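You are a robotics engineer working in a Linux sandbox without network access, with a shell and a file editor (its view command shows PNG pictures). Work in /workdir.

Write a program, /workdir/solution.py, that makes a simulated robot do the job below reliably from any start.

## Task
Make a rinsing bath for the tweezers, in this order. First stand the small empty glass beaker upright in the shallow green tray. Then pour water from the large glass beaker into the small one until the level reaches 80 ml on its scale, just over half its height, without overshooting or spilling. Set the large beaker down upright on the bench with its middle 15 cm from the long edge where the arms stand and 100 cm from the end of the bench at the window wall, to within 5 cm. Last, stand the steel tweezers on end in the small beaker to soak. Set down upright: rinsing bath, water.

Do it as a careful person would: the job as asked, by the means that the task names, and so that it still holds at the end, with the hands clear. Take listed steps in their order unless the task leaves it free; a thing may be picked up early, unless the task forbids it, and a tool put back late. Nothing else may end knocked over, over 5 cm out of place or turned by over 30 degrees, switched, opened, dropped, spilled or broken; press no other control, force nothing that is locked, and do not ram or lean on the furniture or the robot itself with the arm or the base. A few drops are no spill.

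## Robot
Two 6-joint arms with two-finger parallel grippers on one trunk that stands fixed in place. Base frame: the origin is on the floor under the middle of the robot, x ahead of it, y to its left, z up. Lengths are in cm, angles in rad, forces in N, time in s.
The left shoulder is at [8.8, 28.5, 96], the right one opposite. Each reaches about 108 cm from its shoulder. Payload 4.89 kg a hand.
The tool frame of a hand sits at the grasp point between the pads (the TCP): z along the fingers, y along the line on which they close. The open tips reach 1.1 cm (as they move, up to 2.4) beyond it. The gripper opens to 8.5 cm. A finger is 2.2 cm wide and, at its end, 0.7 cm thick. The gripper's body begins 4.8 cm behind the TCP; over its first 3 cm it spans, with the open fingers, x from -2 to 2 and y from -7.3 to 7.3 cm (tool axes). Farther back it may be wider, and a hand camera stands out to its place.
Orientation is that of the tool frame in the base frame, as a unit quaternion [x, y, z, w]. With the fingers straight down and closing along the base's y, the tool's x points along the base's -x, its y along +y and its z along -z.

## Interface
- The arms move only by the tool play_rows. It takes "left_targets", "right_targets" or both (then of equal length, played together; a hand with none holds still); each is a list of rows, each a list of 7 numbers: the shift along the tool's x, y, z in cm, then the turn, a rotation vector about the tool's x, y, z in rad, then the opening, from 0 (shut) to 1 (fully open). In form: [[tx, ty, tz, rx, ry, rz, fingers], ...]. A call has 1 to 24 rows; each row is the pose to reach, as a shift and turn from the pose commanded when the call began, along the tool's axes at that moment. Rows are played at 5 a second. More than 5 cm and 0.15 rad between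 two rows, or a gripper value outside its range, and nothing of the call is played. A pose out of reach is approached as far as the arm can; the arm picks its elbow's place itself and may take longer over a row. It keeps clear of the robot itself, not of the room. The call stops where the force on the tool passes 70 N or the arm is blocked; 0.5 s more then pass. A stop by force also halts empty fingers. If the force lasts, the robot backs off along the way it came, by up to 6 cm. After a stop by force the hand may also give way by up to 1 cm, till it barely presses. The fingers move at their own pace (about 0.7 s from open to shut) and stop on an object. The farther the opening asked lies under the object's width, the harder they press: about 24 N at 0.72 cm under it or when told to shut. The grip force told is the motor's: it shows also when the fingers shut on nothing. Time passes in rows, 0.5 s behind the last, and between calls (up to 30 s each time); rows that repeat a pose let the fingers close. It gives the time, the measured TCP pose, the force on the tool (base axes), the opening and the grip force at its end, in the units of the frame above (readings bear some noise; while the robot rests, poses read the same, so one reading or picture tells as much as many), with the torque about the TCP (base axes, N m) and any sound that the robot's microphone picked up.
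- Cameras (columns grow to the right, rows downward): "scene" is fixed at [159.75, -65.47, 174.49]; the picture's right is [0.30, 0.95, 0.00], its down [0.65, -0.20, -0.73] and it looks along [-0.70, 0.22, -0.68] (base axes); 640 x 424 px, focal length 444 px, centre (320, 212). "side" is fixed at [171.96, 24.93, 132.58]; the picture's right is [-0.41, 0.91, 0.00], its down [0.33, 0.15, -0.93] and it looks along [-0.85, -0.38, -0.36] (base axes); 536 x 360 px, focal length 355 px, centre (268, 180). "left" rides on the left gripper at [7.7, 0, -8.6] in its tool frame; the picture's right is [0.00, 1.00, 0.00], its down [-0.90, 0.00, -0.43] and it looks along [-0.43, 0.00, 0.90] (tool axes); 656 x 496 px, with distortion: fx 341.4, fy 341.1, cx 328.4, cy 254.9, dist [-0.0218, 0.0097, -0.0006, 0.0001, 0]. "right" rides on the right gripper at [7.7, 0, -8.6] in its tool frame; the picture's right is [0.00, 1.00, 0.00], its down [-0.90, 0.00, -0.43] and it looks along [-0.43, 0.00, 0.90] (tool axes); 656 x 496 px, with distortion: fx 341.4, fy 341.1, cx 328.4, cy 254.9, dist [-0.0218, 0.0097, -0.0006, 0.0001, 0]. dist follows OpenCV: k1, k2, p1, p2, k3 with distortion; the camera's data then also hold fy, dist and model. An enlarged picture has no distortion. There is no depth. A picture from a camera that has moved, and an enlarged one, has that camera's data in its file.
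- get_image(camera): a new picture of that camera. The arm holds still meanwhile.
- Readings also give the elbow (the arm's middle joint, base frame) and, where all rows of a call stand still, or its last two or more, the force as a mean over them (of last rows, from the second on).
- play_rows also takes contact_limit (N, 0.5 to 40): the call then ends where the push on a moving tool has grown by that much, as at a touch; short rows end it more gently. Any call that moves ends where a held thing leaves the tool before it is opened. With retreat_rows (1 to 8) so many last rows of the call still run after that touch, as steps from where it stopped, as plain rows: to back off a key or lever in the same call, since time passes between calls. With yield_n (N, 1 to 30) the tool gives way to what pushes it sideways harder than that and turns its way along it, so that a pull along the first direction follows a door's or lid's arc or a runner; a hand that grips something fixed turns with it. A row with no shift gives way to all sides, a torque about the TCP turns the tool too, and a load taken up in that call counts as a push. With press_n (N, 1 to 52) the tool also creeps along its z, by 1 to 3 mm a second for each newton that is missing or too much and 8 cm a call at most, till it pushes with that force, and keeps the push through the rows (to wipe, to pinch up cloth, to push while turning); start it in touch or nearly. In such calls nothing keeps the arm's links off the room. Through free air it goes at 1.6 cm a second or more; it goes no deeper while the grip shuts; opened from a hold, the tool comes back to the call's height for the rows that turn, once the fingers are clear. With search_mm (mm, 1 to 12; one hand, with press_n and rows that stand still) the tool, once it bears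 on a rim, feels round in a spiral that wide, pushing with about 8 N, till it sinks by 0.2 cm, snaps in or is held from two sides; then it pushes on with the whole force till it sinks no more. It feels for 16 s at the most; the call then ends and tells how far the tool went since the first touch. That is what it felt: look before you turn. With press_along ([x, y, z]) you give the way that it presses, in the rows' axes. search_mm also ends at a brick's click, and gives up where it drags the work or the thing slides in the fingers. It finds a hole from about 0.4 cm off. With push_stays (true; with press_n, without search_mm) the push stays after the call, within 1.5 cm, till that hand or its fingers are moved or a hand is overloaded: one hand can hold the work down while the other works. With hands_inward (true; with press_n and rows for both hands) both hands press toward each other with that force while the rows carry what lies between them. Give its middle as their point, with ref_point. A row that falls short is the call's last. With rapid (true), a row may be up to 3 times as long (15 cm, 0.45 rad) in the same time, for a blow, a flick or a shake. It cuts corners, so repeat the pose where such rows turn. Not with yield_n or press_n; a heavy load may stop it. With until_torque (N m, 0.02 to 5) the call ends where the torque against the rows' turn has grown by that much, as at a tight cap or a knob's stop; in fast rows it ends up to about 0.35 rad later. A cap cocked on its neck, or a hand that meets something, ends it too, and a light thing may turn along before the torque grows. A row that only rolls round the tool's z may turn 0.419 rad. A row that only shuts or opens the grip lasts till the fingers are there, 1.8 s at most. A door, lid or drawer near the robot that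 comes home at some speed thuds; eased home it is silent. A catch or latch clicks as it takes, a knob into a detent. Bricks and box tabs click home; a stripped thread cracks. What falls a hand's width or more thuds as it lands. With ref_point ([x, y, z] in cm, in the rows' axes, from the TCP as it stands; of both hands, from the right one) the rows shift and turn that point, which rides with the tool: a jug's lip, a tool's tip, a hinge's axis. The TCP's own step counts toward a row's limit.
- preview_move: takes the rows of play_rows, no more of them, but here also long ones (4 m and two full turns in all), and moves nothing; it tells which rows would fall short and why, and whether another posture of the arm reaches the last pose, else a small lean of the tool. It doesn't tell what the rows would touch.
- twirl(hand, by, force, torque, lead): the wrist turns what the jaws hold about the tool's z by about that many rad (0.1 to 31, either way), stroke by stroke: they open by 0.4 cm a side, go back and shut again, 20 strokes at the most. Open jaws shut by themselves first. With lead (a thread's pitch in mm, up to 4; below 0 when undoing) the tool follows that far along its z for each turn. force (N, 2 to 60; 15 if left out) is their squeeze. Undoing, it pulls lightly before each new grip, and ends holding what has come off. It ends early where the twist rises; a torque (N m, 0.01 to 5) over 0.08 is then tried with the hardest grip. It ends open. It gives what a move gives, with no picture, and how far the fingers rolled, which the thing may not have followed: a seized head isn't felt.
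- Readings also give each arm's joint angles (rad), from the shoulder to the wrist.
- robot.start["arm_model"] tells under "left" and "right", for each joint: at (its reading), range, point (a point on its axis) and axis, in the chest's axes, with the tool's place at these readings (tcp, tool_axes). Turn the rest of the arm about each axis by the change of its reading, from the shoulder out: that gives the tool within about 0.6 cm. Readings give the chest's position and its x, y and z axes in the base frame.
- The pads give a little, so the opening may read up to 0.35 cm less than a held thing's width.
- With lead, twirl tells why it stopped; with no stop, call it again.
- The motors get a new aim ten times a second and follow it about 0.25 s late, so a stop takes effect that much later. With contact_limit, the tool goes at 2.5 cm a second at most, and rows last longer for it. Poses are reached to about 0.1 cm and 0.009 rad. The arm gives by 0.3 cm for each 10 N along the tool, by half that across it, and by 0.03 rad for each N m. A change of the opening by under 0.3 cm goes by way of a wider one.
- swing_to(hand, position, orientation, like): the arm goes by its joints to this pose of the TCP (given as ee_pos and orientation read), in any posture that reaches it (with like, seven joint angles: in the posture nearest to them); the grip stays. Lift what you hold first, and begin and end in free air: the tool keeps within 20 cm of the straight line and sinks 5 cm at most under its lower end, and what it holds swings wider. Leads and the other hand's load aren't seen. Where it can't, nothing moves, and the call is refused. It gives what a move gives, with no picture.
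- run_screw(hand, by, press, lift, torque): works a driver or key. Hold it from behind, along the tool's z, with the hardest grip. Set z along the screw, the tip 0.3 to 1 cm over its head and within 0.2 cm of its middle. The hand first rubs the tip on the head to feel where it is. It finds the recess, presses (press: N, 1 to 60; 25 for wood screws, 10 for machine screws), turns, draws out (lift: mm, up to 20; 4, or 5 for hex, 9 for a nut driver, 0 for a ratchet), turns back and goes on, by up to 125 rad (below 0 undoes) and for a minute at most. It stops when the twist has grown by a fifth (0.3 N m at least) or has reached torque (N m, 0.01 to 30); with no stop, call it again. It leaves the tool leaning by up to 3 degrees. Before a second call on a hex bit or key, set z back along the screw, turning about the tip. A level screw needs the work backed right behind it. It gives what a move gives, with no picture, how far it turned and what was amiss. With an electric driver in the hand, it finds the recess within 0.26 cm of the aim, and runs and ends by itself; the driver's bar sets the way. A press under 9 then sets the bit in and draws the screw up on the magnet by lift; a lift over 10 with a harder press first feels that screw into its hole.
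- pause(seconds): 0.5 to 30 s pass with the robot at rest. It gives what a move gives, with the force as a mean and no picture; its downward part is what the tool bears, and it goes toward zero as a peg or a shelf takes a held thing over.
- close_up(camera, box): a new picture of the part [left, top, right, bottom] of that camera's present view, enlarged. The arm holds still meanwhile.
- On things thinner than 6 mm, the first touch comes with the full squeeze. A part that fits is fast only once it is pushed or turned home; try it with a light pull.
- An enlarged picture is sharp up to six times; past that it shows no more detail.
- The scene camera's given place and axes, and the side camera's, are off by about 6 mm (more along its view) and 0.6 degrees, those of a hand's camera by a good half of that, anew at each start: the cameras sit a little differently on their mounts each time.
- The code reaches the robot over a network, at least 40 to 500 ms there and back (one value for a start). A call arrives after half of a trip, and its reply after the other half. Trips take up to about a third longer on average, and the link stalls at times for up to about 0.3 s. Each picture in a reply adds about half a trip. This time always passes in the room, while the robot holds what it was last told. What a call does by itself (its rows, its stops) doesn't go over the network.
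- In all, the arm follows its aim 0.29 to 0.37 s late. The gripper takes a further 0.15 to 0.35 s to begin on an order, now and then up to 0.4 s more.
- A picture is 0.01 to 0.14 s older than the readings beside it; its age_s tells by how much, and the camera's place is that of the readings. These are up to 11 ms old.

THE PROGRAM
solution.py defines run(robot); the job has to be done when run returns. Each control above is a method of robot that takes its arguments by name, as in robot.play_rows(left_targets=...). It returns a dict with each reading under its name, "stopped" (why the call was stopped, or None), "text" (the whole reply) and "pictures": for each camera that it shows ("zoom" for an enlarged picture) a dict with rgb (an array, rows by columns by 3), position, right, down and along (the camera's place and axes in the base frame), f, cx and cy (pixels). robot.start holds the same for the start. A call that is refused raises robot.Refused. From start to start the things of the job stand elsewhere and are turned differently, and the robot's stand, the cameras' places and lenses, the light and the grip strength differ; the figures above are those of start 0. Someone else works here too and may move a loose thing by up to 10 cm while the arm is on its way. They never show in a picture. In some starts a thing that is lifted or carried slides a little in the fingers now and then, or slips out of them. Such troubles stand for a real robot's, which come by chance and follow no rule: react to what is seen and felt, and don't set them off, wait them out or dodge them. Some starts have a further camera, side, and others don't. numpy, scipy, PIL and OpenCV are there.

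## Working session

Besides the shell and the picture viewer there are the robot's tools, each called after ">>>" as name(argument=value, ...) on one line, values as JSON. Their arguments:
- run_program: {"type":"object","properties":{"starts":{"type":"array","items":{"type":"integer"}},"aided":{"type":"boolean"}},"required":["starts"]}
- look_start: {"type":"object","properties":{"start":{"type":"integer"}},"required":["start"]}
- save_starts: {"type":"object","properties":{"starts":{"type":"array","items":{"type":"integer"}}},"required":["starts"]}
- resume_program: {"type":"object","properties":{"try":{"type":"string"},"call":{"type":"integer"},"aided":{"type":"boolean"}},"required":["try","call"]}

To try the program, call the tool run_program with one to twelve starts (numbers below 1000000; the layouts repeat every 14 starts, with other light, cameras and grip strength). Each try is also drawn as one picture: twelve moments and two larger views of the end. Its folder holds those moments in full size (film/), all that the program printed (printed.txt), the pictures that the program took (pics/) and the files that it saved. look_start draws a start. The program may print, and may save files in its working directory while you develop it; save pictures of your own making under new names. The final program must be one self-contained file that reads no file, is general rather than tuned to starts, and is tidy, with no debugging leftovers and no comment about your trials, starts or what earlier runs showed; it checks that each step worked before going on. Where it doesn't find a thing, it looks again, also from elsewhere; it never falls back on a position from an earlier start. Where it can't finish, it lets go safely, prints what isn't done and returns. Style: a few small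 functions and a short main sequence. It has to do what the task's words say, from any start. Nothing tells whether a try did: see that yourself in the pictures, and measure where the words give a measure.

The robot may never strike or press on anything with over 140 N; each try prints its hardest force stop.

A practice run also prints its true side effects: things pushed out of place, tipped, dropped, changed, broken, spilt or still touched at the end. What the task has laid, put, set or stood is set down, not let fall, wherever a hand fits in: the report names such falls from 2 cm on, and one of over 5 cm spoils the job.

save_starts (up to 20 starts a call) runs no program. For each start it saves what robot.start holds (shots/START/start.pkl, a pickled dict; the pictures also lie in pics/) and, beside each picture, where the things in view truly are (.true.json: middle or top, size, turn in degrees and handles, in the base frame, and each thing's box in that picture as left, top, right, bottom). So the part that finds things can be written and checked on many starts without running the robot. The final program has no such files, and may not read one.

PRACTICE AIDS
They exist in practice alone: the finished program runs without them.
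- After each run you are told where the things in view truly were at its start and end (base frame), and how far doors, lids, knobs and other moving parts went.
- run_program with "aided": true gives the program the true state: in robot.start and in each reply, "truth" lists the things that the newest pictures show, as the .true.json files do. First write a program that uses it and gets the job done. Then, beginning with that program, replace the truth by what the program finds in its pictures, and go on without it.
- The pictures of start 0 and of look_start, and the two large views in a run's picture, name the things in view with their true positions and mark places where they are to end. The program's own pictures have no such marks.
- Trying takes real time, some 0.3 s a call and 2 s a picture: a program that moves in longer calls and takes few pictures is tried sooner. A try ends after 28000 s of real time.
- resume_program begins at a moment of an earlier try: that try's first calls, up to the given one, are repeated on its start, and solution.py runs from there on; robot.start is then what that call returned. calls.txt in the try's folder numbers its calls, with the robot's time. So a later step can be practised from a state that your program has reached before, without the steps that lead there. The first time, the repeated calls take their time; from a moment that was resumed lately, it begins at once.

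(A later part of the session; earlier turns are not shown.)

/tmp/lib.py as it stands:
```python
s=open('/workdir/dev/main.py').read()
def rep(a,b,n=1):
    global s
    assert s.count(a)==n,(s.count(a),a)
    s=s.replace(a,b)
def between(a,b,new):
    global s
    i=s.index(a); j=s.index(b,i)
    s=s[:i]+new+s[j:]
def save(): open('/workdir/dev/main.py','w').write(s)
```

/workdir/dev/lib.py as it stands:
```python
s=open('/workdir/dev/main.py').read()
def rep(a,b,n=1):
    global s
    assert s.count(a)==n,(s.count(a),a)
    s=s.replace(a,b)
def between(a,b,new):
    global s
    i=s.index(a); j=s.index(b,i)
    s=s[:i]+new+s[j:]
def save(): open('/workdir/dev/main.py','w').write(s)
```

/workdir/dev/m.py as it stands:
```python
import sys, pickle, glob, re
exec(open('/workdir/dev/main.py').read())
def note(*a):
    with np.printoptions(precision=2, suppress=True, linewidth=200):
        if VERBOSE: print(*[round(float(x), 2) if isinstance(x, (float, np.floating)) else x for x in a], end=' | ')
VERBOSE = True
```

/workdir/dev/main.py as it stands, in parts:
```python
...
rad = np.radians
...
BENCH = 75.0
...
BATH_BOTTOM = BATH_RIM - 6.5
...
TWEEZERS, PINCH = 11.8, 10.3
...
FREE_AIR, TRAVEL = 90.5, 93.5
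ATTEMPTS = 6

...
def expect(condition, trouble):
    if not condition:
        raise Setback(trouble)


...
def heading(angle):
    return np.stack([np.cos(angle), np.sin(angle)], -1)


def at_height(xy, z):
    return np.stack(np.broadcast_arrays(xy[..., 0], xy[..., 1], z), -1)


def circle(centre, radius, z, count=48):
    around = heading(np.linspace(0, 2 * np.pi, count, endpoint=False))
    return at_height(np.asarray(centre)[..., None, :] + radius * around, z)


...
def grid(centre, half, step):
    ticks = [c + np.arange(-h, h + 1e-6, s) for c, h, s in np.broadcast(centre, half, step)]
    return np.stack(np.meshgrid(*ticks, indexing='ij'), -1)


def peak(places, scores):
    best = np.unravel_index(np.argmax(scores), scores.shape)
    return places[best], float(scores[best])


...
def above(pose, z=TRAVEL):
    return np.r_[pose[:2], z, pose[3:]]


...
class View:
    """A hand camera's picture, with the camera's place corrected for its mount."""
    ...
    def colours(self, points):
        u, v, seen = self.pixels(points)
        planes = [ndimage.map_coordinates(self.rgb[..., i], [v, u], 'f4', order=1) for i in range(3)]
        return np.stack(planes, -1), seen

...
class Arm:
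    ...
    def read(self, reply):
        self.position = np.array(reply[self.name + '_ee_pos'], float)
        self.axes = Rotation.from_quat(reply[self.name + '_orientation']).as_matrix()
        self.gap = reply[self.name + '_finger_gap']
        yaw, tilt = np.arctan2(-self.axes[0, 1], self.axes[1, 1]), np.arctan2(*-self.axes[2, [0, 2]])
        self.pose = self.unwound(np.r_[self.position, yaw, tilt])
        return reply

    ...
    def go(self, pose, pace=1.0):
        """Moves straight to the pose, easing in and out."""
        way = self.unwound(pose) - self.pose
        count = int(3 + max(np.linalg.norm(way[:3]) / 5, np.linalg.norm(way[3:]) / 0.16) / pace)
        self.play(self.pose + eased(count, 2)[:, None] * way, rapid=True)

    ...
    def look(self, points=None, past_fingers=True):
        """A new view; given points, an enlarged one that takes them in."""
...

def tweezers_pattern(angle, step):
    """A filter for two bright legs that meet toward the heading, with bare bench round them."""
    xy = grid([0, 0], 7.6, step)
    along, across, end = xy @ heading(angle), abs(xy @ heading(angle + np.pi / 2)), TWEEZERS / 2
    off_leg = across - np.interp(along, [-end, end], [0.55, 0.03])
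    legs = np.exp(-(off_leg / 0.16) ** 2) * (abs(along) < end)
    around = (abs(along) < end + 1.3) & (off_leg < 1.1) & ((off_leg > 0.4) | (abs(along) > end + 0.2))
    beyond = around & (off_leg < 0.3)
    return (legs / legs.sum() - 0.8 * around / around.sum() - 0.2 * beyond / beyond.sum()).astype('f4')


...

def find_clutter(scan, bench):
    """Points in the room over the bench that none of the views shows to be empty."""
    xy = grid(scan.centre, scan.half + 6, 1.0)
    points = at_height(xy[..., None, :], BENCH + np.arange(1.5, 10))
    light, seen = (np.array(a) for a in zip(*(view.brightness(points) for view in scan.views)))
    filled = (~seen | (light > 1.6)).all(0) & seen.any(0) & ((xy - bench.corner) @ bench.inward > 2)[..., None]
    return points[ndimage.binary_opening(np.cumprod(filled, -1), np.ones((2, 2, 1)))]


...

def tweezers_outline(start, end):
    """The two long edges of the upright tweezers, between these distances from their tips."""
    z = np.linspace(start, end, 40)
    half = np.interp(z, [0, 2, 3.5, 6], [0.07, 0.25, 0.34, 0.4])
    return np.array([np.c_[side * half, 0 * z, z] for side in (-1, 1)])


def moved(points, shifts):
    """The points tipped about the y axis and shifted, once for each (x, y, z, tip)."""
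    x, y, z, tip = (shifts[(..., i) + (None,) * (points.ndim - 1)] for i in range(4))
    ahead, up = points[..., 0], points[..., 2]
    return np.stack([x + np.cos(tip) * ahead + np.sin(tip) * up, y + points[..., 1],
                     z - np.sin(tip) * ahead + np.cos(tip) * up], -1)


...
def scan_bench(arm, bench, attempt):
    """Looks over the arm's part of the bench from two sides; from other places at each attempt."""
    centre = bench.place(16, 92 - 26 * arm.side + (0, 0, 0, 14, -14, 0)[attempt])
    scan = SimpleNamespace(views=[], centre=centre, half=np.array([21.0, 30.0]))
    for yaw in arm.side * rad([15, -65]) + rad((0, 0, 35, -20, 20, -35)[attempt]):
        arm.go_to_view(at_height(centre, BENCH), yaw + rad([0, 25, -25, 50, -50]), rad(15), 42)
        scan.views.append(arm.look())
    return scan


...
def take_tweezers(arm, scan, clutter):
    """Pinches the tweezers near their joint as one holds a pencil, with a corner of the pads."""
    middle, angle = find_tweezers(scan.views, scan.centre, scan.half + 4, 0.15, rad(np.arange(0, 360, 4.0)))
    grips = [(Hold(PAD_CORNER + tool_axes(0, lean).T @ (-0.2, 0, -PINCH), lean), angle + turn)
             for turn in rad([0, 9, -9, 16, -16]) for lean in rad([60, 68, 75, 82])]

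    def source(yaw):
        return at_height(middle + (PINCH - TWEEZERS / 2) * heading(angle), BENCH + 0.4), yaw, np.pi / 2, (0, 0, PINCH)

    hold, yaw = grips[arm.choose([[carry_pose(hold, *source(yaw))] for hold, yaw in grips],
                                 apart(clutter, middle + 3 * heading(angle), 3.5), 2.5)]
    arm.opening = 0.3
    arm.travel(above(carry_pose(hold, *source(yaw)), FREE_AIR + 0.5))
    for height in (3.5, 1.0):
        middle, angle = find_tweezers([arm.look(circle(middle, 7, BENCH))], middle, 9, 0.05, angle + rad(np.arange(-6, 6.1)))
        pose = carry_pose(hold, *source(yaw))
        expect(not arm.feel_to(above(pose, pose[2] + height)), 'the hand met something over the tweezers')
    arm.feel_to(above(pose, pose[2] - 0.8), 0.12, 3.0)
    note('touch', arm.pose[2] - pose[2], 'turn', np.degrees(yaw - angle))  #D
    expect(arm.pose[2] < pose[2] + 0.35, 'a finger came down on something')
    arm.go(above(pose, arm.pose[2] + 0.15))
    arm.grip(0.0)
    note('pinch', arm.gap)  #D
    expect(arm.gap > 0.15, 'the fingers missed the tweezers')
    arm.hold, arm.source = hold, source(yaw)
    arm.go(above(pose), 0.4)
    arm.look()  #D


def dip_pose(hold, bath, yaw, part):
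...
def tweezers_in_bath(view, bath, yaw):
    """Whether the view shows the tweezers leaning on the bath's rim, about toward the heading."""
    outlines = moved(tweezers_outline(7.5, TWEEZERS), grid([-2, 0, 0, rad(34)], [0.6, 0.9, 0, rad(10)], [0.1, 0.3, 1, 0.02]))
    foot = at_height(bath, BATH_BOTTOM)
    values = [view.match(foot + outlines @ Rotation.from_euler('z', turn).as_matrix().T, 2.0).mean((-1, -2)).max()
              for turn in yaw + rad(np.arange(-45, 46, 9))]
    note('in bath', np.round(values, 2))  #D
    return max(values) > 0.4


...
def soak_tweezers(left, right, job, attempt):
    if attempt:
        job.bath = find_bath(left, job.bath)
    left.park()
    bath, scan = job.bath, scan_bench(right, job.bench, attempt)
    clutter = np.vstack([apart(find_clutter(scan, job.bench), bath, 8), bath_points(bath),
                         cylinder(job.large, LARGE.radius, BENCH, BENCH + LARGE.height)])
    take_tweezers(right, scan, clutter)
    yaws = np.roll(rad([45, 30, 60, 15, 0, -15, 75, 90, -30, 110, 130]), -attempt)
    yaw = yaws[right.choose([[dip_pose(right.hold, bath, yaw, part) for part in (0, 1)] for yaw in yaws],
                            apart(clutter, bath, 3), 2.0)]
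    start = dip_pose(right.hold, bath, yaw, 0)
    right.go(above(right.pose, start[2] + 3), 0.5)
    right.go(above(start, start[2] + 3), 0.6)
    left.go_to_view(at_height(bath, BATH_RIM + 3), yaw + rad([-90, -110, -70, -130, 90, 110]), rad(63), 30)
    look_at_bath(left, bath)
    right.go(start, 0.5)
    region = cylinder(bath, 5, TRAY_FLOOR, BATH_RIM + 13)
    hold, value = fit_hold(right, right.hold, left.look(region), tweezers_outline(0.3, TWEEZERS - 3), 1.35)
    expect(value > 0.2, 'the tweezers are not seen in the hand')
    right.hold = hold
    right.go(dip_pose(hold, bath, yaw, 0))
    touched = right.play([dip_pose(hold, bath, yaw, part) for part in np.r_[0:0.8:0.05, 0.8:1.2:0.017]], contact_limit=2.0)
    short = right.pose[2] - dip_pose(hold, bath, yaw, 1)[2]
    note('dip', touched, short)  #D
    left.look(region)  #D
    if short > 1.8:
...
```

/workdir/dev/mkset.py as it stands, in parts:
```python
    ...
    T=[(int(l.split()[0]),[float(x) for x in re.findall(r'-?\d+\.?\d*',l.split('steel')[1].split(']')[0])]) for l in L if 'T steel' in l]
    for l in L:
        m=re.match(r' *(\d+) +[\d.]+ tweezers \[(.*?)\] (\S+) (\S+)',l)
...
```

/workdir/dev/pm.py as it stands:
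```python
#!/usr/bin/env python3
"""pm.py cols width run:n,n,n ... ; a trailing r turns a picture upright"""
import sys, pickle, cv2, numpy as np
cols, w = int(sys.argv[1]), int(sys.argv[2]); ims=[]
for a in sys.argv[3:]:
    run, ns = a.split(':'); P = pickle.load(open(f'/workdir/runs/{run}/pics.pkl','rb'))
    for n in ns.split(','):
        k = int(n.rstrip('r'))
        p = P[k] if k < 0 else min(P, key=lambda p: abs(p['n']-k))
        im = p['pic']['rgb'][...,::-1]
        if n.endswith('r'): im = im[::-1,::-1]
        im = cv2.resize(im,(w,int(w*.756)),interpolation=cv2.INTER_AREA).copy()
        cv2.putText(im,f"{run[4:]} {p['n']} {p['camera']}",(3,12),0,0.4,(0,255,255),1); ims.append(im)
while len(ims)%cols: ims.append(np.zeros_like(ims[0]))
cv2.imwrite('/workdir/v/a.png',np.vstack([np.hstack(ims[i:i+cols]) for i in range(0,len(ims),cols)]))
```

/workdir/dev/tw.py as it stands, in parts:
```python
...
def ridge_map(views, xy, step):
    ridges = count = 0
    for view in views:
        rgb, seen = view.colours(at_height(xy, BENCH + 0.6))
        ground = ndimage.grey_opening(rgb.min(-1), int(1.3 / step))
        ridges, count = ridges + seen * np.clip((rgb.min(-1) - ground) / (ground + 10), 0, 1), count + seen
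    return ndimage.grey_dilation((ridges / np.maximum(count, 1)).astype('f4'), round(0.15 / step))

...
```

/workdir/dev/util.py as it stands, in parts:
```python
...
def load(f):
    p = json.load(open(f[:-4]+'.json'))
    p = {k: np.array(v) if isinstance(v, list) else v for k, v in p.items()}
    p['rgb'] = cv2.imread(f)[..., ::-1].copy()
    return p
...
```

```bash
cd /workdir; sed -i 's/^    for l in L:$/    for l in L if T else []:/' dev/mkset.py; python3 dev/mkset.py; time python3 dev/tw.py odd
```

```text
151 59
012_start29 154 s 75.4 old 0.72 mean V 0.73/0.49 F 0.50/0.56 far 0.46 | min V 0.65/0.41 F 0.45/0.33 far 0.38 |
012_start29 158 Z 75.4 old 0.75 mean V 0.75/0.55 F 0.63/0.72 far 0.63 | min V 0.66/0.44 F 0.54/0.59 far 0.36 |
012_start29 160 Z 75.4 old 0.75 mean V 0.75/0.61 F 0.68/0.77 far 0.63 | min V 0.71/0.48 F 0.59/0.73 far 0.39 |
012_start29 189 s 75.1 old 0.44 mean V 0.79/0.79 F 0.90/0.88 far 0.58 | min V 0.59/0.61 F 0.85/0.87 far 0.39 |
012_start29 212 s 75.1 old 0.37 mean V 0.78/0.78 F 0.90/0.88 far 0.58 | min V 0.58/0.58 F 0.87/0.85 far 0.30 |
012_start29 235 s 75.1 old 0.4 mean V 0.82/0.75 F 0.85/0.86 far 0.56 | min V 0.66/0.62 F 0.78/0.85 far 0.30 |
012_start29 259 s 75.1 old 0.44 mean V 0.74/0.80 F 0.93/0.86 far 0.59 | min V 0.52/0.60 F 0.92/0.79 far 0.40 |
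012_start29 282 s 75.1 old 0.41 mean V 0.78/0.79 F 0.89/0.87 far 0.58 | min V 0.55/0.61 F 0.85/0.84 far 0.36 |
012_start32 155 s 75.4 old 0.64 mean V 0.65/0.45 F 0.46/0.53 far 0.47 | min V 0.57/0.39 F 0.40/0.31 far 0.37 |
012_start32 159 Z 75.4 old 0.74 mean V 0.72/0.45 F 0.48/0.58 far 0.50 | min V 0.66/0.37 F 0.40/0.39 far 0.22 |
012_start32 161 Z 75.4 old 0.73 mean V 0.68/0.45 F 0.47/0.54 far 0.48 | min V 0.64/0.37 F 0.41/0.40 far 0.25 |
012_start32 192 s 75.4 old 0.73 mean V 0.74/0.42 F 0.47/0.55 far 0.46 | min V 0.68/0.33 F 0.40/0.32 far 0.36 |
012_start32 196 Z 75.4 old 0.75 mean V 0.71/0.46 F 0.49/0.56 far 0.51 | min V 0.67/0.37 F 0.42/0.42 far 0.24 |
012_start32 198 Z 75.4 old 0.75 mean V 0.70/0.48 F 0.48/0.56 far 0.49 | min V 0.65/0.41 F 0.42/0.41 far 0.24 |
012_start32 230 s 75.1 old 0.47 mean V 0.72/0.78 F 0.90/0.84 far 0.60 | min V 0.47/0.54 F 0.87/0.76 far 0.30 |
012_start32 234 Z 75.1 old 0.74 mean V 0.68/0.76 F 0.87/0.81 far 0.68 | min V 0.45/0.51 F 0.80/0.72 far 0.40 |
012_start32 236 Z 75.1 old 0.73 mean V 0.75/0.71 F 0.86/0.80 far 0.63 | min V 0.58/0.52 F 0.79/0.67 far 0.32 |
012_start39 158 s 75.4 old 0.78 mean V 0.77/0.47 F 0.49/0.57 far 0.46 | min V 0.74/0.38 F 0.43/0.34 far 0.42 |
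012_start39 162 Z 75.4 old 0.74 mean V 0.69/0.48 F 0.50/0.56 far 0.48 | min V 0.65/0.40 F 0.42/0.41 far 0.29 |
012_start39 164 Z 75.4 old 0.73 mean V 0.69/0.47 F 0.50/0.53 far 0.47 | min V 0.63/0.36 F 0.40/0.39 far 0.32 |
012_start39 193 s 75.4 old 0.71 mean V 0.73/0.49 F 0.52/0.55 far 0.46 | min V 0.69/0.41 F 0.50/0.35 far 0.40 |
012_start39 197 Z 75.4 old 0.73 mean V 0.70/0.49 F 0.50/0.55 far 0.48 | min V 0.66/0.41 F 0.46/0.38 far 0.27 |
012_start39 199 Z 75.4 old 0.74 mean V 0.70/0.54 F 0.56/0.58 far 0.48 | min V 0.67/0.47 F 0.53/0.45 far 0.36 |
012_start39 232 s 75.6 old 0.38 mean V 0.74/0.80 F 0.90/0.86 far 0.61 | min V 0.48/0.59 F 0.86/0.78 far 0.29 |
012_start39 255 s 75.6 old 0.5 mean V 0.75/0.79 F 0.89/0.86 far 0.63 | min V 0.47/0.59 F 0.83/0.79 far 0.40 |
012_start39 259 Z 75.6 old 0.49 mean V -1.00/-1.00 F -1.00/-1.00 far 0.48 | min V -1.00/-1.00 F -1.00/-1.00 far 0.41 |
012_start39 261 Z 75.6 old 0.51 mean V -1.00/-1.00 F -1.00/-1.00 far 0.51 | min V -1.00/-1.00 F -1.00/-1.00 far 0.49 |
012_start39 288 s 75.6 old 0.41 mean V 0.72/0.77 F 0.89/0.85 far 0.59 | min V 0.48/0.56 F 0.83/0.76 far 0.30 |
012_start39 311 s 75.6 old 0.43 mean V 0.73/0.77 F 0.88/0.85 far 0.60 | min V 0.48/0.58 F 0.81/0.77 far 0.33 |
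real	0m48.234s
user	0m47.157s
sys	0m0.980s
```

```bash
cd /workdir; python3 - <<'E'
s=open('dev/tw.py').read()
s=s.replace("""        ridges, count = ridges + seen * np.clip((rgb.min(-1) - ground) / (ground + 10), 0, 1), count + seen
""","""        top = ndimage.maximum_filter(rgb.min(-1), int(0.8 / step))
        ridges, count = ridges + seen * np.clip((rgb.min(-1) - ground) / np.maximum(ground + 10, K*(top-ground)), 0, 1), count + seen
""").replace("FL=0.3","FL=float(sys.argv[3]); K=float(sys.argv[2])")
open('dev/tw.py','w').write(s)
E
(python3 dev/tw.py odd 0.8 0.22 > /tmp/a.txt &  python3 dev/tw.py odd 0.6 0.15 > /tmp/b.txt; wait); cat /tmp/a.txt | cut -c10-; echo; cat /tmp/b.txt | cut -c10-
```

```text
29 154 s 75.4 old 0.72 mean V 0.54/0.36 F 0.34/0.40 far 0.45 | min V 0.49/0.31 F 0.31/0.22 far 0.28 |
29 158 Z 75.4 old 0.75 mean V 0.59/0.36 F 0.36/0.41 far 0.34 | min V 0.52/0.29 F 0.27/0.29 far 0.28 |
29 160 Z 75.4 old 0.75 mean V 0.60/0.35 F 0.36/0.44 far 0.35 | min V 0.58/0.30 F 0.29/0.35 far 0.28 |
29 189 s 75.1 old 0.44 mean V 0.70/0.66 F 0.83/0.80 far 0.55 | min V 0.48/0.52 F 0.77/0.73 far 0.29 |
29 212 s 75.1 old 0.37 mean V 0.69/0.66 F 0.82/0.80 far 0.55 | min V 0.46/0.51 F 0.78/0.73 far 0.29 |
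29 235 s 75.1 old 0.4 mean V 0.71/0.62 F 0.76/0.77 far 0.54 | min V 0.52/0.52 F 0.70/0.67 far 0.27 |
29 259 s 75.1 old 0.44 mean V 0.68/0.69 F 0.87/0.79 far 0.56 | min V 0.47/0.51 F 0.83/0.69 far 0.29 |
29 282 s 75.1 old 0.41 mean V 0.68/0.65 F 0.81/0.78 far 0.55 | min V 0.43/0.52 F 0.73/0.68 far 0.26 |
32 155 s 75.4 old 0.64 mean V 0.54/0.38 F 0.36/0.43 far 0.44 | min V 0.47/0.32 F 0.32/0.24 far 0.27 |
32 159 Z 75.4 old 0.74 mean V 0.66/0.38 F 0.39/0.47 far 0.41 | min V 0.61/0.31 F 0.33/0.30 far 0.19 |
32 161 Z 75.4 old 0.73 mean V 0.62/0.38 F 0.39/0.44 far 0.40 | min V 0.58/0.31 F 0.34/0.31 far 0.21 |
32 192 s 75.4 old 0.73 mean V 0.62/0.34 F 0.38/0.44 far 0.44 | min V 0.57/0.27 F 0.32/0.24 far 0.26 |
32 196 Z 75.4 old 0.75 mean V 0.65/0.38 F 0.40/0.45 far 0.42 | min V 0.61/0.30 F 0.34/0.31 far 0.20 |
32 198 Z 75.4 old 0.75 mean V 0.64/0.40 F 0.39/0.44 far 0.40 | min V 0.60/0.33 F 0.34/0.31 far 0.20 |
32 230 s 75.1 old 0.47 mean V 0.68/0.70 F 0.84/0.78 far 0.57 | min V 0.45/0.47 F 0.80/0.69 far 0.26 |
32 234 Z 75.1 old 0.74 mean V 0.66/0.74 F 0.86/0.79 far 0.67 | min V 0.45/0.48 F 0.78/0.71 far 0.37 |
32 236 Z 75.1 old 0.73 mean V 0.73/0.68 F 0.86/0.76 far 0.63 | min V 0.55/0.49 F 0.81/0.67 far 0.31 |
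39 158 s 75.4 old 0.78 mean V 0.63/0.37 F 0.38/0.44 far 0.44 | min V 0.61/0.31 F 0.33/0.25 far 0.31 |
39 162 Z 75.4 old 0.74 mean V 0.62/0.39 F 0.39/0.44 far 0.38 | min V 0.58/0.32 F 0.33/0.30 far 0.22 |
39 164 Z 75.4 old 0.73 mean V 0.62/0.40 F 0.40/0.43 far 0.37 | min V 0.56/0.31 F 0.33/0.30 far 0.26 |
39 193 s 75.4 old 0.71 mean V 0.60/0.39 F 0.39/0.44 far 0.44 | min V 0.56/0.33 F 0.37/0.24 far 0.30 |
39 197 Z 75.4 old 0.73 mean V 0.60/0.37 F 0.36/0.41 far 0.36 | min V 0.57/0.30 F 0.32/0.26 far 0.20 |
39 199 Z 75.4 old 0.74 mean V 0.60/0.39 F 0.38/0.41 far 0.36 | min V 0.57/0.33 F 0.33/0.29 far 0.25 |
39 232 s 75.6 old 0.38 mean V 0.69/0.71 F 0.83/0.79 far 0.58 | min V 0.46/0.49 F 0.79/0.67 far 0.24 |
39 255 s 75.6 old 0.5 mean V 0.70/0.71 F 0.83/0.80 far 0.60 | min V 0.46/0.49 F 0.76/0.70 far 0.30 |
39 259 Z 75.6 old 0.49 mean V -1.00/-1.00 F -1.00/-1.00 far 0.39 | min V -1.00/-1.00 F -1.00/-1.00 far 0.34 |
39 261 Z 75.6 old 0.51 mean V -1.00/-1.00 F -1.00/-1.00 far 0.40 | min V -1.00/-1.00 F -1.00/-1.00 far 0.36 |
39 288 s 75.6 old 0.41 mean V 0.68/0.69 F 0.82/0.78 far 0.57 | min V 0.46/0.49 F 0.77/0.64 far 0.22 |
39 311 s 75.6 old 0.43 mean V 0.67/0.69 F 0.80/0.78 far 0.58 | min V 0.45/0.48 F 0.74/0.67 far 0.27 |

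29 154 s 75.4 old 0.72 mean V 0.62/0.41 F 0.39/0.44 far 0.46 | min V 0.57/0.36 F 0.36/0.25 far 0.32 |
29 158 Z 75.4 old 0.75 mean V 0.61/0.37 F 0.38/0.42 far 0.36 | min V 0.55/0.31 F 0.29/0.30 far 0.28 |
29 160 Z 75.4 old 0.75 mean V 0.62/0.37 F 0.38/0.45 far 0.37 | min V 0.60/0.31 F 0.32/0.37 far 0.29 |
29 189 s 75.1 old 0.44 mean V 0.74/0.72 F 0.83/0.81 far 0.55 | min V 0.52/0.55 F 0.78/0.79 far 0.32 |
29 212 s 75.1 old 0.37 mean V 0.73/0.71 F 0.83/0.80 far 0.55 | min V 0.49/0.53 F 0.78/0.78 far 0.29 |
29 235 s 75.1 old 0.4 mean V 0.75/0.67 F 0.77/0.77 far 0.54 | min V 0.57/0.56 F 0.71/0.72 far 0.26 |
29 259 s 75.1 old 0.44 mean V 0.70/0.73 F 0.86/0.80 far 0.57 | min V 0.48/0.53 F 0.84/0.73 far 0.33 |
29 282 s 75.1 old 0.41 mean V 0.73/0.71 F 0.82/0.79 far 0.55 | min V 0.47/0.54 F 0.74/0.74 far 0.29 |
32 155 s 75.4 old 0.64 mean V 0.60/0.42 F 0.41/0.47 far 0.45 | min V 0.53/0.36 F 0.36/0.26 far 0.30 |
32 159 Z 75.4 old 0.74 mean V 0.68/0.40 F 0.41/0.47 far 0.43 | min V 0.63/0.32 F 0.35/0.30 far 0.20 |
32 161 Z 75.4 old 0.73 mean V 0.64/0.40 F 0.40/0.44 far 0.42 | min V 0.60/0.33 F 0.36/0.30 far 0.22 |
32 192 s 75.4 old 0.73 mean V 0.70/0.39 F 0.42/0.48 far 0.45 | min V 0.64/0.31 F 0.36/0.25 far 0.29 |
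32 196 Z 75.4 old 0.75 mean V 0.67/0.39 F 0.41/0.45 far 0.44 | min V 0.63/0.31 F 0.36/0.31 far 0.21 |
32 198 Z 75.4 old 0.75 mean V 0.66/0.42 F 0.40/0.45 far 0.42 | min V 0.62/0.35 F 0.36/0.30 far 0.20 |
32 230 s 75.1 old 0.47 mean V 0.70/0.74 F 0.84/0.78 far 0.56 | min V 0.47/0.50 F 0.81/0.71 far 0.26 |
32 234 Z 75.1 old 0.74 mean V 0.67/0.75 F 0.83/0.77 far 0.65 | min V 0.45/0.49 F 0.77/0.70 far 0.36 |
32 236 Z 75.1 old 0.73 mean V 0.73/0.69 F 0.84/0.74 far 0.62 | min V 0.55/0.50 F 0.80/0.66 far 0.31 |
39 158 s 75.4 old 0.78 mean V 0.71/0.42 F 0.43/0.48 far 0.45 | min V 0.69/0.35 F 0.38/0.26 far 0.35 |
39 162 Z 75.4 old 0.74 mean V 0.64/0.41 F 0.40/0.44 far 0.40 | min V 0.61/0.34 F 0.35/0.29 far 0.23 |
39 164 Z 75.4 old 0.73 mean V 0.64/0.42 F 0.41/0.43 far 0.39 | min V 0.58/0.32 F 0.35/0.30 far 0.26 |
39 193 s 75.4 old 0.71 mean V 0.68/0.44 F 0.44/0.47 far 0.45 | min V 0.64/0.38 F 0.41/0.27 far 0.34 |
39 197 Z 75.4 old 0.73 mean V 0.62/0.38 F 0.37/0.41 far 0.38 | min V 0.59/0.32 F 0.34/0.26 far 0.20 |
39 199 Z 75.4 old 0.74 mean V 0.62/0.41 F 0.40/0.42 far 0.38 | min V 0.59/0.34 F 0.35/0.29 far 0.26 |
39 232 s 75.6 old 0.38 mean V 0.71/0.74 F 0.83/0.79 far 0.59 | min V 0.47/0.52 F 0.80/0.71 far 0.24 |
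39 255 s 75.6 old 0.5 mean V 0.72/0.75 F 0.83/0.80 far 0.60 | min V 0.47/0.52 F 0.76/0.74 far 0.33 |
39 259 Z 75.6 old 0.49 mean V -1.00/-1.00 F -1.00/-1.00 far 0.41 | min V -1.00/-1.00 F -1.00/-1.00 far 0.36 |
39 261 Z 75.6 old 0.51 mean V -1.00/-1.00 F -1.00/-1.00 far 0.41 | min V -1.00/-1.00 F -1.00/-1.00 far 0.38 |
39 288 s 75.6 old 0.41 mean V 0.70/0.73 F 0.83/0.79 far 0.58 | min V 0.47/0.50 F 0.77/0.69 far 0.25 |
39 311 s 75.6 old 0.43 mean V 0.70/0.73 F 0.81/0.78 far 0.59 | min V 0.46/0.51 F 0.75/0.70 far 0.30 |
```

```bash
cd /workdir; python3 dev/tw.py scan 0.75 0.22 | sed 's/mean.*| min/min/' | cut -c1-3,10-
```

```text
01010 141 s 75.4 old 0.74 min V 0.69/0.32 F 0.42/0.29 far 0.31 |
01010 189 s 80.8 old 0.22 min V -1.00/-1.00 F -1.00/-1.00 far 0.18 |
01010 210 s 80.8 old 0.39 min V -1.00/-1.00 F -1.00/-1.00 far 0.24 |
01010 230 s 80.8 old 0.46 min V -1.00/-1.00 F -1.00/-1.00 far 0.31 |
01010 272 s 80.8 old 0.45 min V -1.00/-1.00 F -1.00/-1.00 far 0.31 |
01016 125 s 75.4 old 0.7 min V 0.58/0.42 F 0.38/0.29 far 0.37 |
01017 121 s 75.4 old 0.75 min V 0.72/0.43 F 0.48/0.33 far 0.35 |
01020 146 s 75.4 old 0.79 min V 0.71/0.36 F 0.43/0.29 far 0.34 |
01021 362 s 75.4 old 0.79 min V 0.70/0.31 F 0.41/0.27 far 0.33 |
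01022 285 s 75.4 old 0.77 min V 0.76/0.40 F 0.49/0.33 far 0.32 |
01026 163 s 75.4 old 0.74 min V 0.65/0.42 F 0.41/0.29 far 0.35 |
0109 122 s 75.4 old 0.68 min V 0.66/0.44 F 0.49/0.33 far 0.39 |
0109 152 s 75.4 old 0.7 min V 0.72/0.44 F 0.48/0.34 far 0.29 |
01110 153 s 75.4 old 0.76 min V 0.70/0.32 F 0.43/0.29 far 0.32 |
01114 164 s 75.4 old 0.76 min V 0.62/0.37 F 0.40/0.30 far 0.34 |
01117 153 s 75.4 old 0.77 min V 0.71/0.44 F 0.48/0.33 far 0.35 |
01118 154 s 75.4 old 0.71 min V 0.61/0.43 F 0.45/0.30 far 0.35 |
01119 159 s 75.4 old 0.73 min V 0.58/0.38 F 0.36/0.27 far 0.32 |
01120 157 s 75.4 old 0.79 min V 0.71/0.36 F 0.42/0.30 far 0.35 |
01120 216 s 75.4 old 0.8 min V 0.73/0.34 F 0.43/0.30 far 0.34 |
01120 275 s 75.4 old 0.73 min V 0.63/0.39 F 0.40/0.30 far 0.37 |
01120 334 s 75.4 old 0.71 min V 0.62/0.39 F 0.42/0.28 far 0.33 |
01120 410 s 75.4 old 0.79 min V 0.68/0.35 F 0.42/0.29 far 0.33 |
01121 154 s 75.4 old 0.79 min V 0.68/0.31 F 0.40/0.27 far 0.34 |
01121 191 s 75.4 old 0.67 min V 0.57/0.34 F 0.36/0.27 far 0.31 |
01122 153 s 75.4 old 0.76 min V 0.76/0.40 F 0.48/0.34 far 0.39 |
01122 190 s 75.4 old 0.74 min V 0.76/0.45 F 0.48/0.35 far 0.31 |
01125 157 s 75.4 old 0.82 min V 0.72/0.36 F 0.42/0.28 far 0.35 |
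01127 161 s 75.4 old 0.65 min V 0.72/0.44 F 0.49/0.35 far 0.34 |
01127 202 s 75.4 old 0.64 min V 0.70/0.44 F 0.47/0.36 far 0.33 |
01127 252 s 102.9 old 0.41 min V 0.21/0.20 F 0.19/0.20 far 0.31 |
01127 287 s 103.1 old 0.44 min V 0.20/0.23 F 0.18/0.18 far 0.35 |
01127 342 s 75.4 old 0.73 min V 0.77/0.40 F 0.51/0.35 far 0.27 |
01220 157 s 75.4 old 0.8 min V 0.71/0.38 F 0.43/0.30 far 0.34 |
01227 161 s 75.4 old 0.64 min V 0.69/0.43 F 0.48/0.37 far 0.34 |
01228 163 s 75.4 old 0.75 min V 0.57/0.33 F 0.37/0.27 far 0.31 |
01230 155 s 75.4 old 0.69 min V 0.49/0.36 F 0.32/0.24 far 0.30 |
01233 163 s 75.4 old 0.73 min V 0.62/0.42 F 0.42/0.29 far 0.37 |
01234 181 s 75.4 old 0.66 min V 0.51/0.28 F 0.30/0.20 far 0.33 |
01237 153 s 75.4 old 0.67 min V 0.51/0.34 F 0.33/0.24 far 0.33 |
01240 156 s 75.4 old 0.68 min V 0.53/0.34 F 0.32/0.23 far 0.29 |
01240 193 s 75.4 old 0.71 min V 0.59/0.28 F 0.36/0.23 far 0.28 |
01240 227 s 75.4 old 0.61 min V 0.50/0.35 F 0.35/0.25 far 0.20 |
01241 179 s 75.4 old 0.7 min V 0.60/0.39 F 0.39/0.28 far 0.35 |
```

```bash
cd /workdir; cp dev/main.py dev/main_012.py; python3 - <<'E'
exec(open('/workdir/dev/lib.py').read())
between('def tweezers_pattern(', 'def find_clutter(', '''def tweezers_width(z, edgewise):
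    """Half their width at z from the tips: seen on a leg's face, or edgewise with both legs."""
    return np.interp(z, [0, 2, 3.5, 6, TWEEZERS], [0.55, 0.46, 0.4, 0.29, 0.03] if edgewise else [0.07, 0.25, 0.34, 0.4, 0.4])


def tweezers_filters(angle, edgewise, step):
    """For each third of the lying tweezers, a filter for bright steel with bare bench round it."""
    xy = grid([0, 0], 7.6, step)
    along, across = xy @ heading(angle), abs(xy @ heading(angle + np.pi / 2))
    off, past = across - tweezers_width(along + TWEEZERS / 2, edgewise), abs(along) - TWEEZERS / 2
    off = off if edgewise else np.maximum(off + 0.12, 0)
    steel = np.exp(-(off / 0.16) ** 2) * (past < 0)
    around = (past < 1.3) & (off < 1.1) & ((off > (0.4 if edgewise else 0.22)) | (past > 0.2))
    beyond = around & (off < 0.3) & (past > 0.2)
    return [sum(weight * part / part.sum() for weight, part in ((1, steel * third), (-0.8, around * third), (-0.2, beyond)))
            for third in (along < -2, abs(along) < 2, along > 2)]


def find_tweezers(views, centre, half, step, angles, ways=(True, False)):
    """The middle of the lying tweezers, the heading from tips to joint, and whether they lie edgewise."""
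    xy = grid(centre, half, step)
    ridges = count = 0
    for view in views:
        rgb, seen = view.colours(at_height(xy, BENCH + 0.6))
        light = rgb.min(-1)
        ground, top = ndimage.grey_opening(light, int(1.3 / step)), ndimage.maximum_filter(light, int(0.8 / step))
        ridges += seen * np.clip((light - ground) / np.maximum(ground + 10, 0.72 * (top - ground)), 0, 1)
        count += seen
    ridges = ndimage.grey_dilation((ridges / np.maximum(count, 1)).astype('f4'), round(0.15 / step))

    def fit(angle, edgewise):
        thirds = [cv2.filter2D(ridges, -1, kernel.astype('f4'), borderType=cv2.BORDER_CONSTANT)
                  for kernel in tweezers_filters(angle, edgewise, step)]
        return *peak(xy, (np.min(thirds, 0) + np.mean(thirds, 0)) / 2), angle, edgewise

    middle, value, angle, edgewise = max((fit(angle, way) for angle in angles for way in ways), key=lambda f: f[1])
    note('tweezers', middle, np.degrees(angle), value, edgewise)  #D
    expect(value > 0.44, 'the tweezers are not in sight')
    return middle, angle, edgewise


''')
between('def tweezers_outline(', 'def moved(', '''def tweezers_outline(start, end, edgewise):
    """The two long edges of the upright tweezers, between these distances from their tips."""
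    z = np.linspace(start, end, 40)
    return np.array([np.c_[side * (tweezers_width(z, edgewise) + 0.06 * edgewise), 0 * z, z] for side in (-1, 1)])


''')
rep('''    middle, angle = find_tweezers(scan.views,''','''    middle, angle, edgewise = find_tweezers(scan.views,''')
rep('''        middle, angle = find_tweezers([arm.look(circle(middle, 7, BENCH))], middle, 9, 0.05, angle + rad(np.arange(-6, 6.1)))
''','''        view = arm.look(circle(middle, 7, BENCH))
        middle, angle, _ = find_tweezers([view], middle, 9, 0.05, angle + rad(np.arange(-6, 6.1)), [edgewise])
''')
rep("3.5), 2.5)]\n    arm.opening = 0.3","3.5), 2.1)]\n    arm.opening = 0.25")
rep("arm.pose[2] + 0.15))","arm.pose[2] + 0.08))")
rep('''    arm.go(above(pose), 0.4)
    arm.look()  #D
''','''    arm.go(above(pose), 0.4)
    arm.look()  #D
    return edgewise
''')
rep('''with a corner of the pads."""
    middle, angle, e''','''with a corner of the pads.

    Tells whether they lay edgewise; from the side they then show a leg's face.
    """
    middle, angle, e''')
rep("    take_tweezers(right, scan, clutter)\n","    outline = tweezers_outline(0.3, TWEEZERS - 3, not take_tweezers(right, scan, clutter))\n")
rep("left.look(region), tweezers_outline(0.3, TWEEZERS - 3), 1.35)","left.look(region), outline, 1.35)")
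between("    outlines = moved(tweezers_outline(7.5", "    foot = at_height(bath, BATH_BOTTOM)", '''    leans = grid([-2, 0, 0, rad(34)], [0.6, 0.9, 0, rad(10)], [0.1, 0.3, 1, 0.02])
    outlines = np.array([moved(tweezers_outline(7.5, TWEEZERS, edgewise), leans) for edgewise in (True, False)])
''')
rep("(0, 0, 0, 14, -14, 0)[attempt])","(0, 0, -14, 14)[attempt % 4])")
rep("rad((0, 0, 35, -20, 20, -35)[attempt])","rad((0, 0, 35, -20, 20, -35)[attempt % 6])")
rep("ATTEMPTS = 6","ATTEMPTS = 8")
save()
E
cat > dev/tw2.py <<'E'
exec(open('/workdir/dev/m.py').read())
import time
VERBOSE=False
S=pickle.load(open('/workdir/dev/twset.pkl','rb'))
last=[]
def note(*a): last[:]=a
out=[]
for s in S[int(sys.argv[1])::2]:
    views=[View(*v) for v in s['views']]; tr=np.array(s['truth']); flat=abs(tr[2]-75.4)>0.15
    t=time.time()
    try:
        if s['zoom']: find_tweezers(views,np.array(s['old'][0]),9,0.05,rad(tr[3])+rad(np.arange(-6,6.1)),[not flat])
        else: find_tweezers(views,s['corner']+(16,-118),np.array([25,34.]),0.15,rad(np.arange(0,360,4.)))
    except Setback: pass
    d=last[1]-tr[:2]; h=heading(rad(tr[3])); da=(last[2]-tr[3]+180)%360-180
    row=(s['zoom'],flat,d@h,d@[-h[1],h[0]],da,last[3])
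    if np.linalg.norm(d)>0.8 or abs(da)>4 or last[4]==flat or last[3]<0.53 or flat: print(s['run'],s['n'],tr[2],np.round(row,2),last[4],round(time.time()-t,1))
    else: out.append(row)
out=np.array(out,float)
for z in (0,1): o=out[out[:,0]==z]; print(z,len(o),o[:,2:].mean(0).round(2),o[:,2:].std(0).round(2),o[:,-1].min())
E
(python3 dev/tw2.py 0 > /tmp/a.txt &  python3 dev/tw2.py 1 > /tmp/b.txt; wait); cat /tmp/a.txt /tmp/b.txt
```

```text
010_start10 210 80.8 [  0.     1.   -20.07 -72.33  47.     0.29] False 2.2
010_start10 233 80.8 [  1.     1.    -3.36 -46.49  -6.     0.18] False 0.4
010_start10 272 80.8 [   0.      1.      2.76  -45.03 -113.      0.32] True 2.2
010_start20 149 75.4 [ 1.    0.   -0.8  -0.3   0.    0.71] True 0.4
011_start20 220 75.4 [ 1.    0.   -0.79 -0.19 -1.    0.7 ] True 0.4
011_start20 281 75.4 [ 1.    0.   -0.77 -0.27 -1.    0.63] True 0.4
011_start27 252 102.9 [  0.     1.    -7.15   0.29 178.     0.34] True 2.4
012_start20 161 75.4 [ 1.    0.   -0.95 -0.27  0.    0.7 ] True 0.4
012_start29 212 75.1 [0.   1.   0.4  0.07 2.   0.8 ] False 2.4
012_start29 259 75.1 [ 0.    1.   -0.08  0.08  2.    0.86] False 2.3
012_start30 161 75.4 [ 1.    0.   -0.72 -0.25 -1.    0.52] True 0.4
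012_start32 234 75.1 [ 1.    1.    0.85 -0.09  0.    0.82] False 0.4
012_start34 185 75.4 [ 1.    0.   -0.79 -0.19  0.    0.7 ] True 0.4
012_start39 255 75.6 [ 0.    1.    0.24  0.15 -2.    0.8 ] False 2.4
012_start39 261 75.6 [ 1.    1.    0.92 16.57  3.    0.27] False 0.4
012_start39 311 75.6 [ 0.    1.   -0.06  0.22  2.    0.78] False 2.4
012_start40 199 75.4 [ 1.    0.   -6.53 -0.05 -6.    0.12] True 0.4
0 23 [-0.06 -0.25 -0.48  0.67] [0.18 0.17 1.02 0.07] 0.5352580547332764
1 36 [-0.05 -0.22 -0.11  0.64] [0.26 0.12 0.31 0.04] 0.5686228275299072
010_start10 189 80.8 [  0.     1.   -20.1  -72.12  47.     0.31] False 2.2
010_start10 230 80.8 [   0.      1.     -2.07  -41.96 -117.      0.32] True 2.2
010_start10 235 80.8 [  1.     1.    -0.93 -42.69   5.     0.18] False 0.3
011_start20 161 75.4 [ 1.    0.   -0.91 -0.3   0.    0.7 ] True 0.4
011_start20 279 75.4 [ 1.    0.   -0.92 -0.25 -1.    0.66] True 0.4
011_start20 414 75.4 [ 1.    0.   -0.93 -0.23 -1.    0.65] True 0.4
011_start21 160 75.4 [ 1.    0.    0.17 -0.29  0.    0.18] True 0.4
011_start22 159 75.4 [ 1.    0.   -6.08 -6.72 -6.    0.17] True 0.4
011_start27 287 103.1 [  0.     1.    -7.66   0.59 177.     0.36] True 2.4
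012_start29 189 75.1 [0.   1.   0.06 0.03 2.   0.81] False 2.5
012_start29 235 75.1 [ 0.00e+00  1.00e+00  2.60e-01  1.20e-01 -1.78e+02  7.40e-01] False 2.4
012_start29 282 75.1 [0.   1.   0.06 0.03 2.   0.78] False 2.3
012_start30 159 75.4 [ 1.    0.   -0.97 -0.23 -1.    0.52] True 0.4
012_start32 155 75.4 [ 0.    0.    0.16 -0.14  1.    0.53] True 2.3
012_start32 230 75.1 [ 0.    1.    0.03 -0.04  0.    0.83] False 2.3
012_start32 236 75.1 [ 1.    1.    0.17 -0.07  0.    0.82] False 0.4
012_start34 181 75.4 [ 0.    0.   -0.03 -0.27 -1.    0.53] True 2.4
012_start39 232 75.6 [ 0.    1.   -0.06  0.22  2.    0.82] False 2.3
012_start39 259 75.6 [ 1.    1.   -2.22 16.47  3.    0.27] False 0.4
012_start39 288 75.6 [ 0.    1.   -0.06  0.22  2.    0.81] False 2.4
0 18 [ 0.08 -0.23 -0.56  0.69] [0.1  0.12 1.01 0.07] 0.542279839515686
1 37 [-0.03 -0.21 -0.14  0.63] [0.27 0.12 0.34 0.04] 0.5367593169212341
```

```bash
cd /workdir; python3 dev/pm.py 3 500 012_start30:159,161 012_start20:161 012_start34:185,187 012_start29:160; grep "tweezers \[\|T steel" runs/012_start30/debug.txt runs/012_start20/debug.txt | cut -c1-110
```

```text
runs/012_start30/debug.txt:  0    0.0    T steel [ 33.7 -33.1  75.4  94. ]
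runs/012_start30/debug.txt:155  198.5 tweezers [ 34.05 -33.05] 92.0 0.69
runs/012_start30/debug.txt:159  201.8 tweezers [ 33.9 -33.1] 94.0 0.7
runs/012_start30/debug.txt:161  206.5 tweezers [ 33.95 -33.15] 94.0 0.69
runs/012_start30/debug.txt:166  217.9    T steel [ 33.7 -33.1  91.2  94. ] ('r', 77.7)
runs/012_start30/debug.txt:169  220.1    T steel [ 33.7 -33.1  96.4  94. ] ('r', 93.5)
runs/012_start30/debug.txt:170  225.0    T steel [ 41.4 -11.1  93.7  47. ] ('r', 98.7)
runs/012_start30/debug.txt:175  230.7    T steel [ 41.5 -11.1  90.6  48. ] ('r', 98.7)
runs/012_start30/debug.txt:178  238.2    T steel [ 41.1 -11.5  82.   47. ] ('r', 95.7)
runs/012_start30/debug.txt:179  240.3    T steel [ 41.1 -11.4  81.2  47. ] ('r', 87.2)
runs/012_start30/debug.txt:181  242.0    T steel [ 41.1 -11.3  80.8  44. ]
runs/012_start20/debug.txt:  0    0.0    T steel [ 38.3 -51.9  75.4  29. ]
runs/012_start20/debug.txt:157  259.7 tweezers [ 38.55 -52.15] 28.0 0.8
runs/012_start20/debug.txt:161  264.1 tweezers [ 37.75 -52.55] 29.0 0.73
runs/012_start20/debug.txt:163  269.7 tweezers [ 38.5  -52.15] 29.0 0.75
runs/012_start20/debug.txt:168  282.7    T steel [ 38.2 -52.1  91.2  29. ] ('r', 77.7)
runs/012_start20/debug.txt:171  285.9    T steel [ 38.2 -52.1  96.4  29. ] ('r', 93.5)
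runs/012_start20/debug.txt:172  290.7    T steel [ 38.1 -13.2  93.4  45. ] ('r', 98.7)
runs/012_start20/debug.txt:177  298.4    T steel [ 38.  -13.3  90.5  46. ] ('r', 98.7)
runs/012_start20/debug.txt:179  301.1    T steel [ 38.1 -13.1  90.4  44. ] ('r', 95.7)
runs/012_start20/debug.txt:180  306.9    T steel [ 37.7 -13.7  81.9  46. ] ('r', 95.6)
runs/012_start20/debug.txt:181  309.1    T steel [ 37.7 -13.6  81.2  46. ] ('r', 87.2)
runs/012_start20/debug.txt:183  311.0    T steel [ 37.8 -13.5  80.8  43. ]
```

View /workdir/v/a.png

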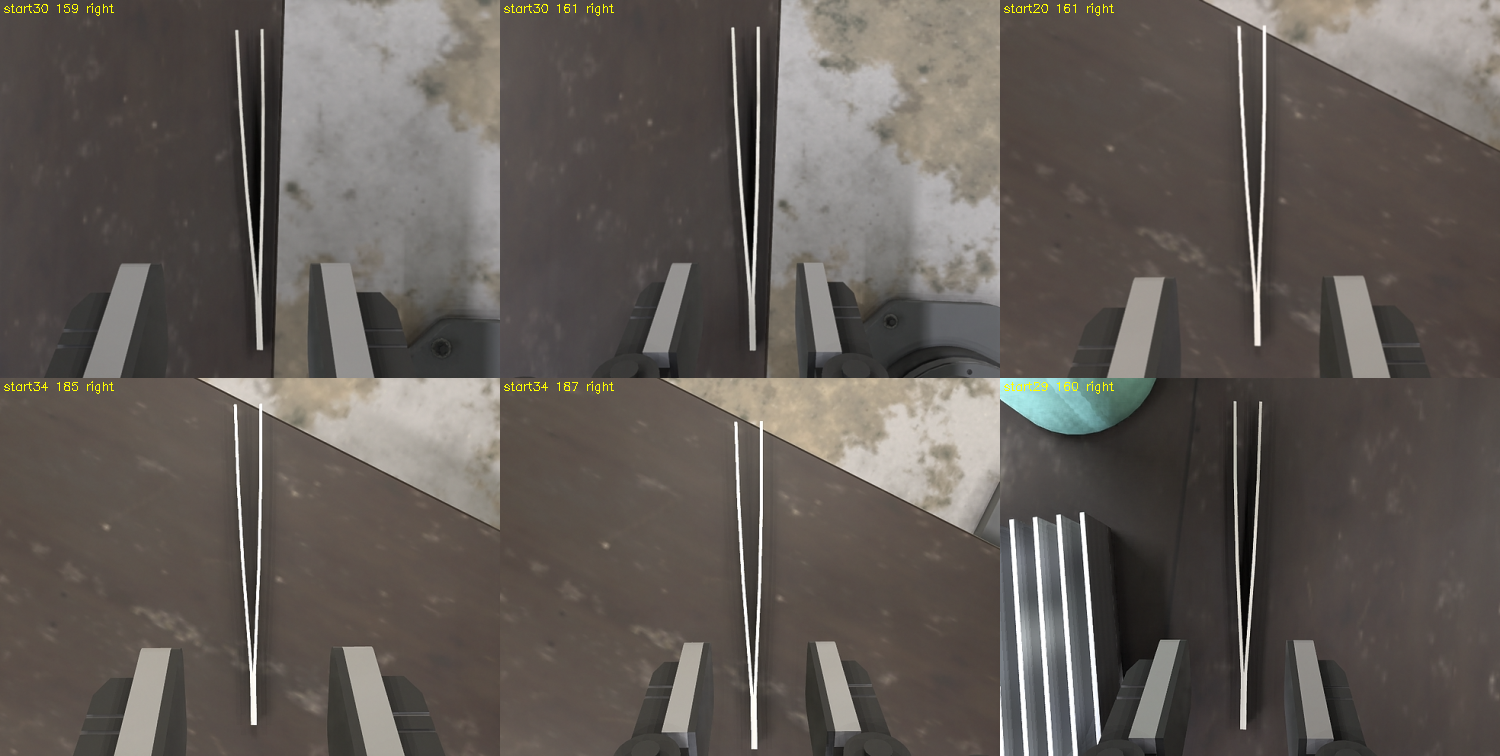

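```bash
cd /workdir; cat > /tmp/p.py <<'E'
exec(open('/workdir/dev/m.py').read())
S=pickle.load(open('/workdir/dev/twset.pkl','rb'))
acc=[];fl=[]
for s in S:
    tr=np.array(s['truth']); h=heading(rad(s['old'][1])); n=np.array([-h[1],h[0]])
    if not s['zoom'] or s['old'][2]<0.7: continue
    v=View(*s['views'][0]); c=np.array(s['old'][0]); 
    if abs((tr[:2]-c)@h)>0.3: continue
    a=np.arange(-7,7.01,0.05); b=np.arange(-1.2,1.21,0.02)
    rgb,seen=v.colours(at_height(c+a[:,None,None]*h+b[:,None]*n,BENCH+0.6)); L=rgb.min(-1); L=(L-np.median(L))/(np.percentile(L,98)-np.median(L))
    (acc if abs(tr[2]-75.4)<0.1 else fl).append(L)
for nm,A in (('V',acc),('flat',fl)):
    M=np.median(A,0); print(nm,len(A))
    for i in list(range(14,30,3))+list(range(40,241,20))+list(range(250,266,3)):
        r=M[i]; on=b[r>0.5*max(r.max(),0.5)]; w=np.clip(r-0.3,0,1)
        print(round(a[i]+5.9,2), round(r.max(),2), (on.min().round(2),on.max().round(2)) if len(on) else None, (abs(b)@w/(w.sum()+1e-9)).round(2))
E
python3 /tmp/p.py | sed 's/np.float64//g' | pr -2 -t -w 100
```

```text
V 75						  flat 1
-0.4 0.09 None 0.0				  -0.4 0.11 None 0.0
-0.25 0.09 None 0.0				  -0.25 0.06 None 0.0
-0.1 0.08 None 0.0				  -0.1 0.06 None 0.0
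0.05 0.42 ((-0.48), (0.5)) 0.47			  0.05 0.59 ((-0.34), (0.42)) 0.27
0.2 0.98 ((-0.52), (0.52)) 0.46			  0.2 1.04 ((-0.34), (0.42)) 0.19
0.35 0.98 ((-0.52), (0.52)) 0.46		  0.35 1.03 ((-0.34), (0.42)) 0.19
0.9 1.0 ((-0.5), (0.5)) 0.45			  0.9 1.03 ((-0.34), (0.4)) 0.19
1.9 1.01 ((-0.48), (0.48)) 0.43			  1.9 1.03 ((-0.36), (0.42)) 0.2
2.9 1.01 ((-0.46), (0.46)) 0.41			  2.9 1.02 ((-0.36), (0.4)) 0.19
3.9 1.03 ((-0.42), (0.42)) 0.37			  3.9 1.03 ((-0.38), (0.4)) 0.2
4.9 1.03 ((-0.38), (0.38)) 0.34			  4.9 1.03 ((-0.38), (0.4)) 0.2
5.9 1.02 ((-0.34), (0.34)) 0.3			  5.9 1.03 ((-0.38), (0.38)) 0.19
6.9 1.0 ((-0.28), (0.28)) 0.24			  6.9 1.03 ((-0.34), (0.34)) 0.17
7.9 0.98 ((-0.22), (0.22)) 0.18			  7.9 0.97 ((-0.3), (0.3)) 0.15
8.9 0.97 ((-0.16), (0.16)) 0.12			  8.9 0.93 ((-0.26), (0.24)) 0.13
9.9 0.92 ((-0.1), (0.1)) 0.05			  9.9 0.81 ((-0.18), (0.14)) 0.09
10.9 0.94 ((-0.1), (0.1)) 0.05			  10.9 0.78 ((-0.12), (0.06)) 0.05
11.4 0.93 ((-0.1), (0.1)) 0.05			  11.4 0.78 ((-0.06), (0.02)) 0.03
11.55 0.93 ((-0.1), (0.1)) 0.05			  11.55 0.71 ((-0.06), (0.0)) 0.03
11.7 0.93 ((-0.1), (0.1)) 0.05			  11.7 0.03 None 0.0
11.85 0.75 ((-0.04), (0.06)) 0.03		  11.85 0.02 None 0.0
12.0 0.02 None 0.0				  12.0 -0.34 None 0.0
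12.15 0.02 None 0.0				  12.15 -0.34 None 0.0
```

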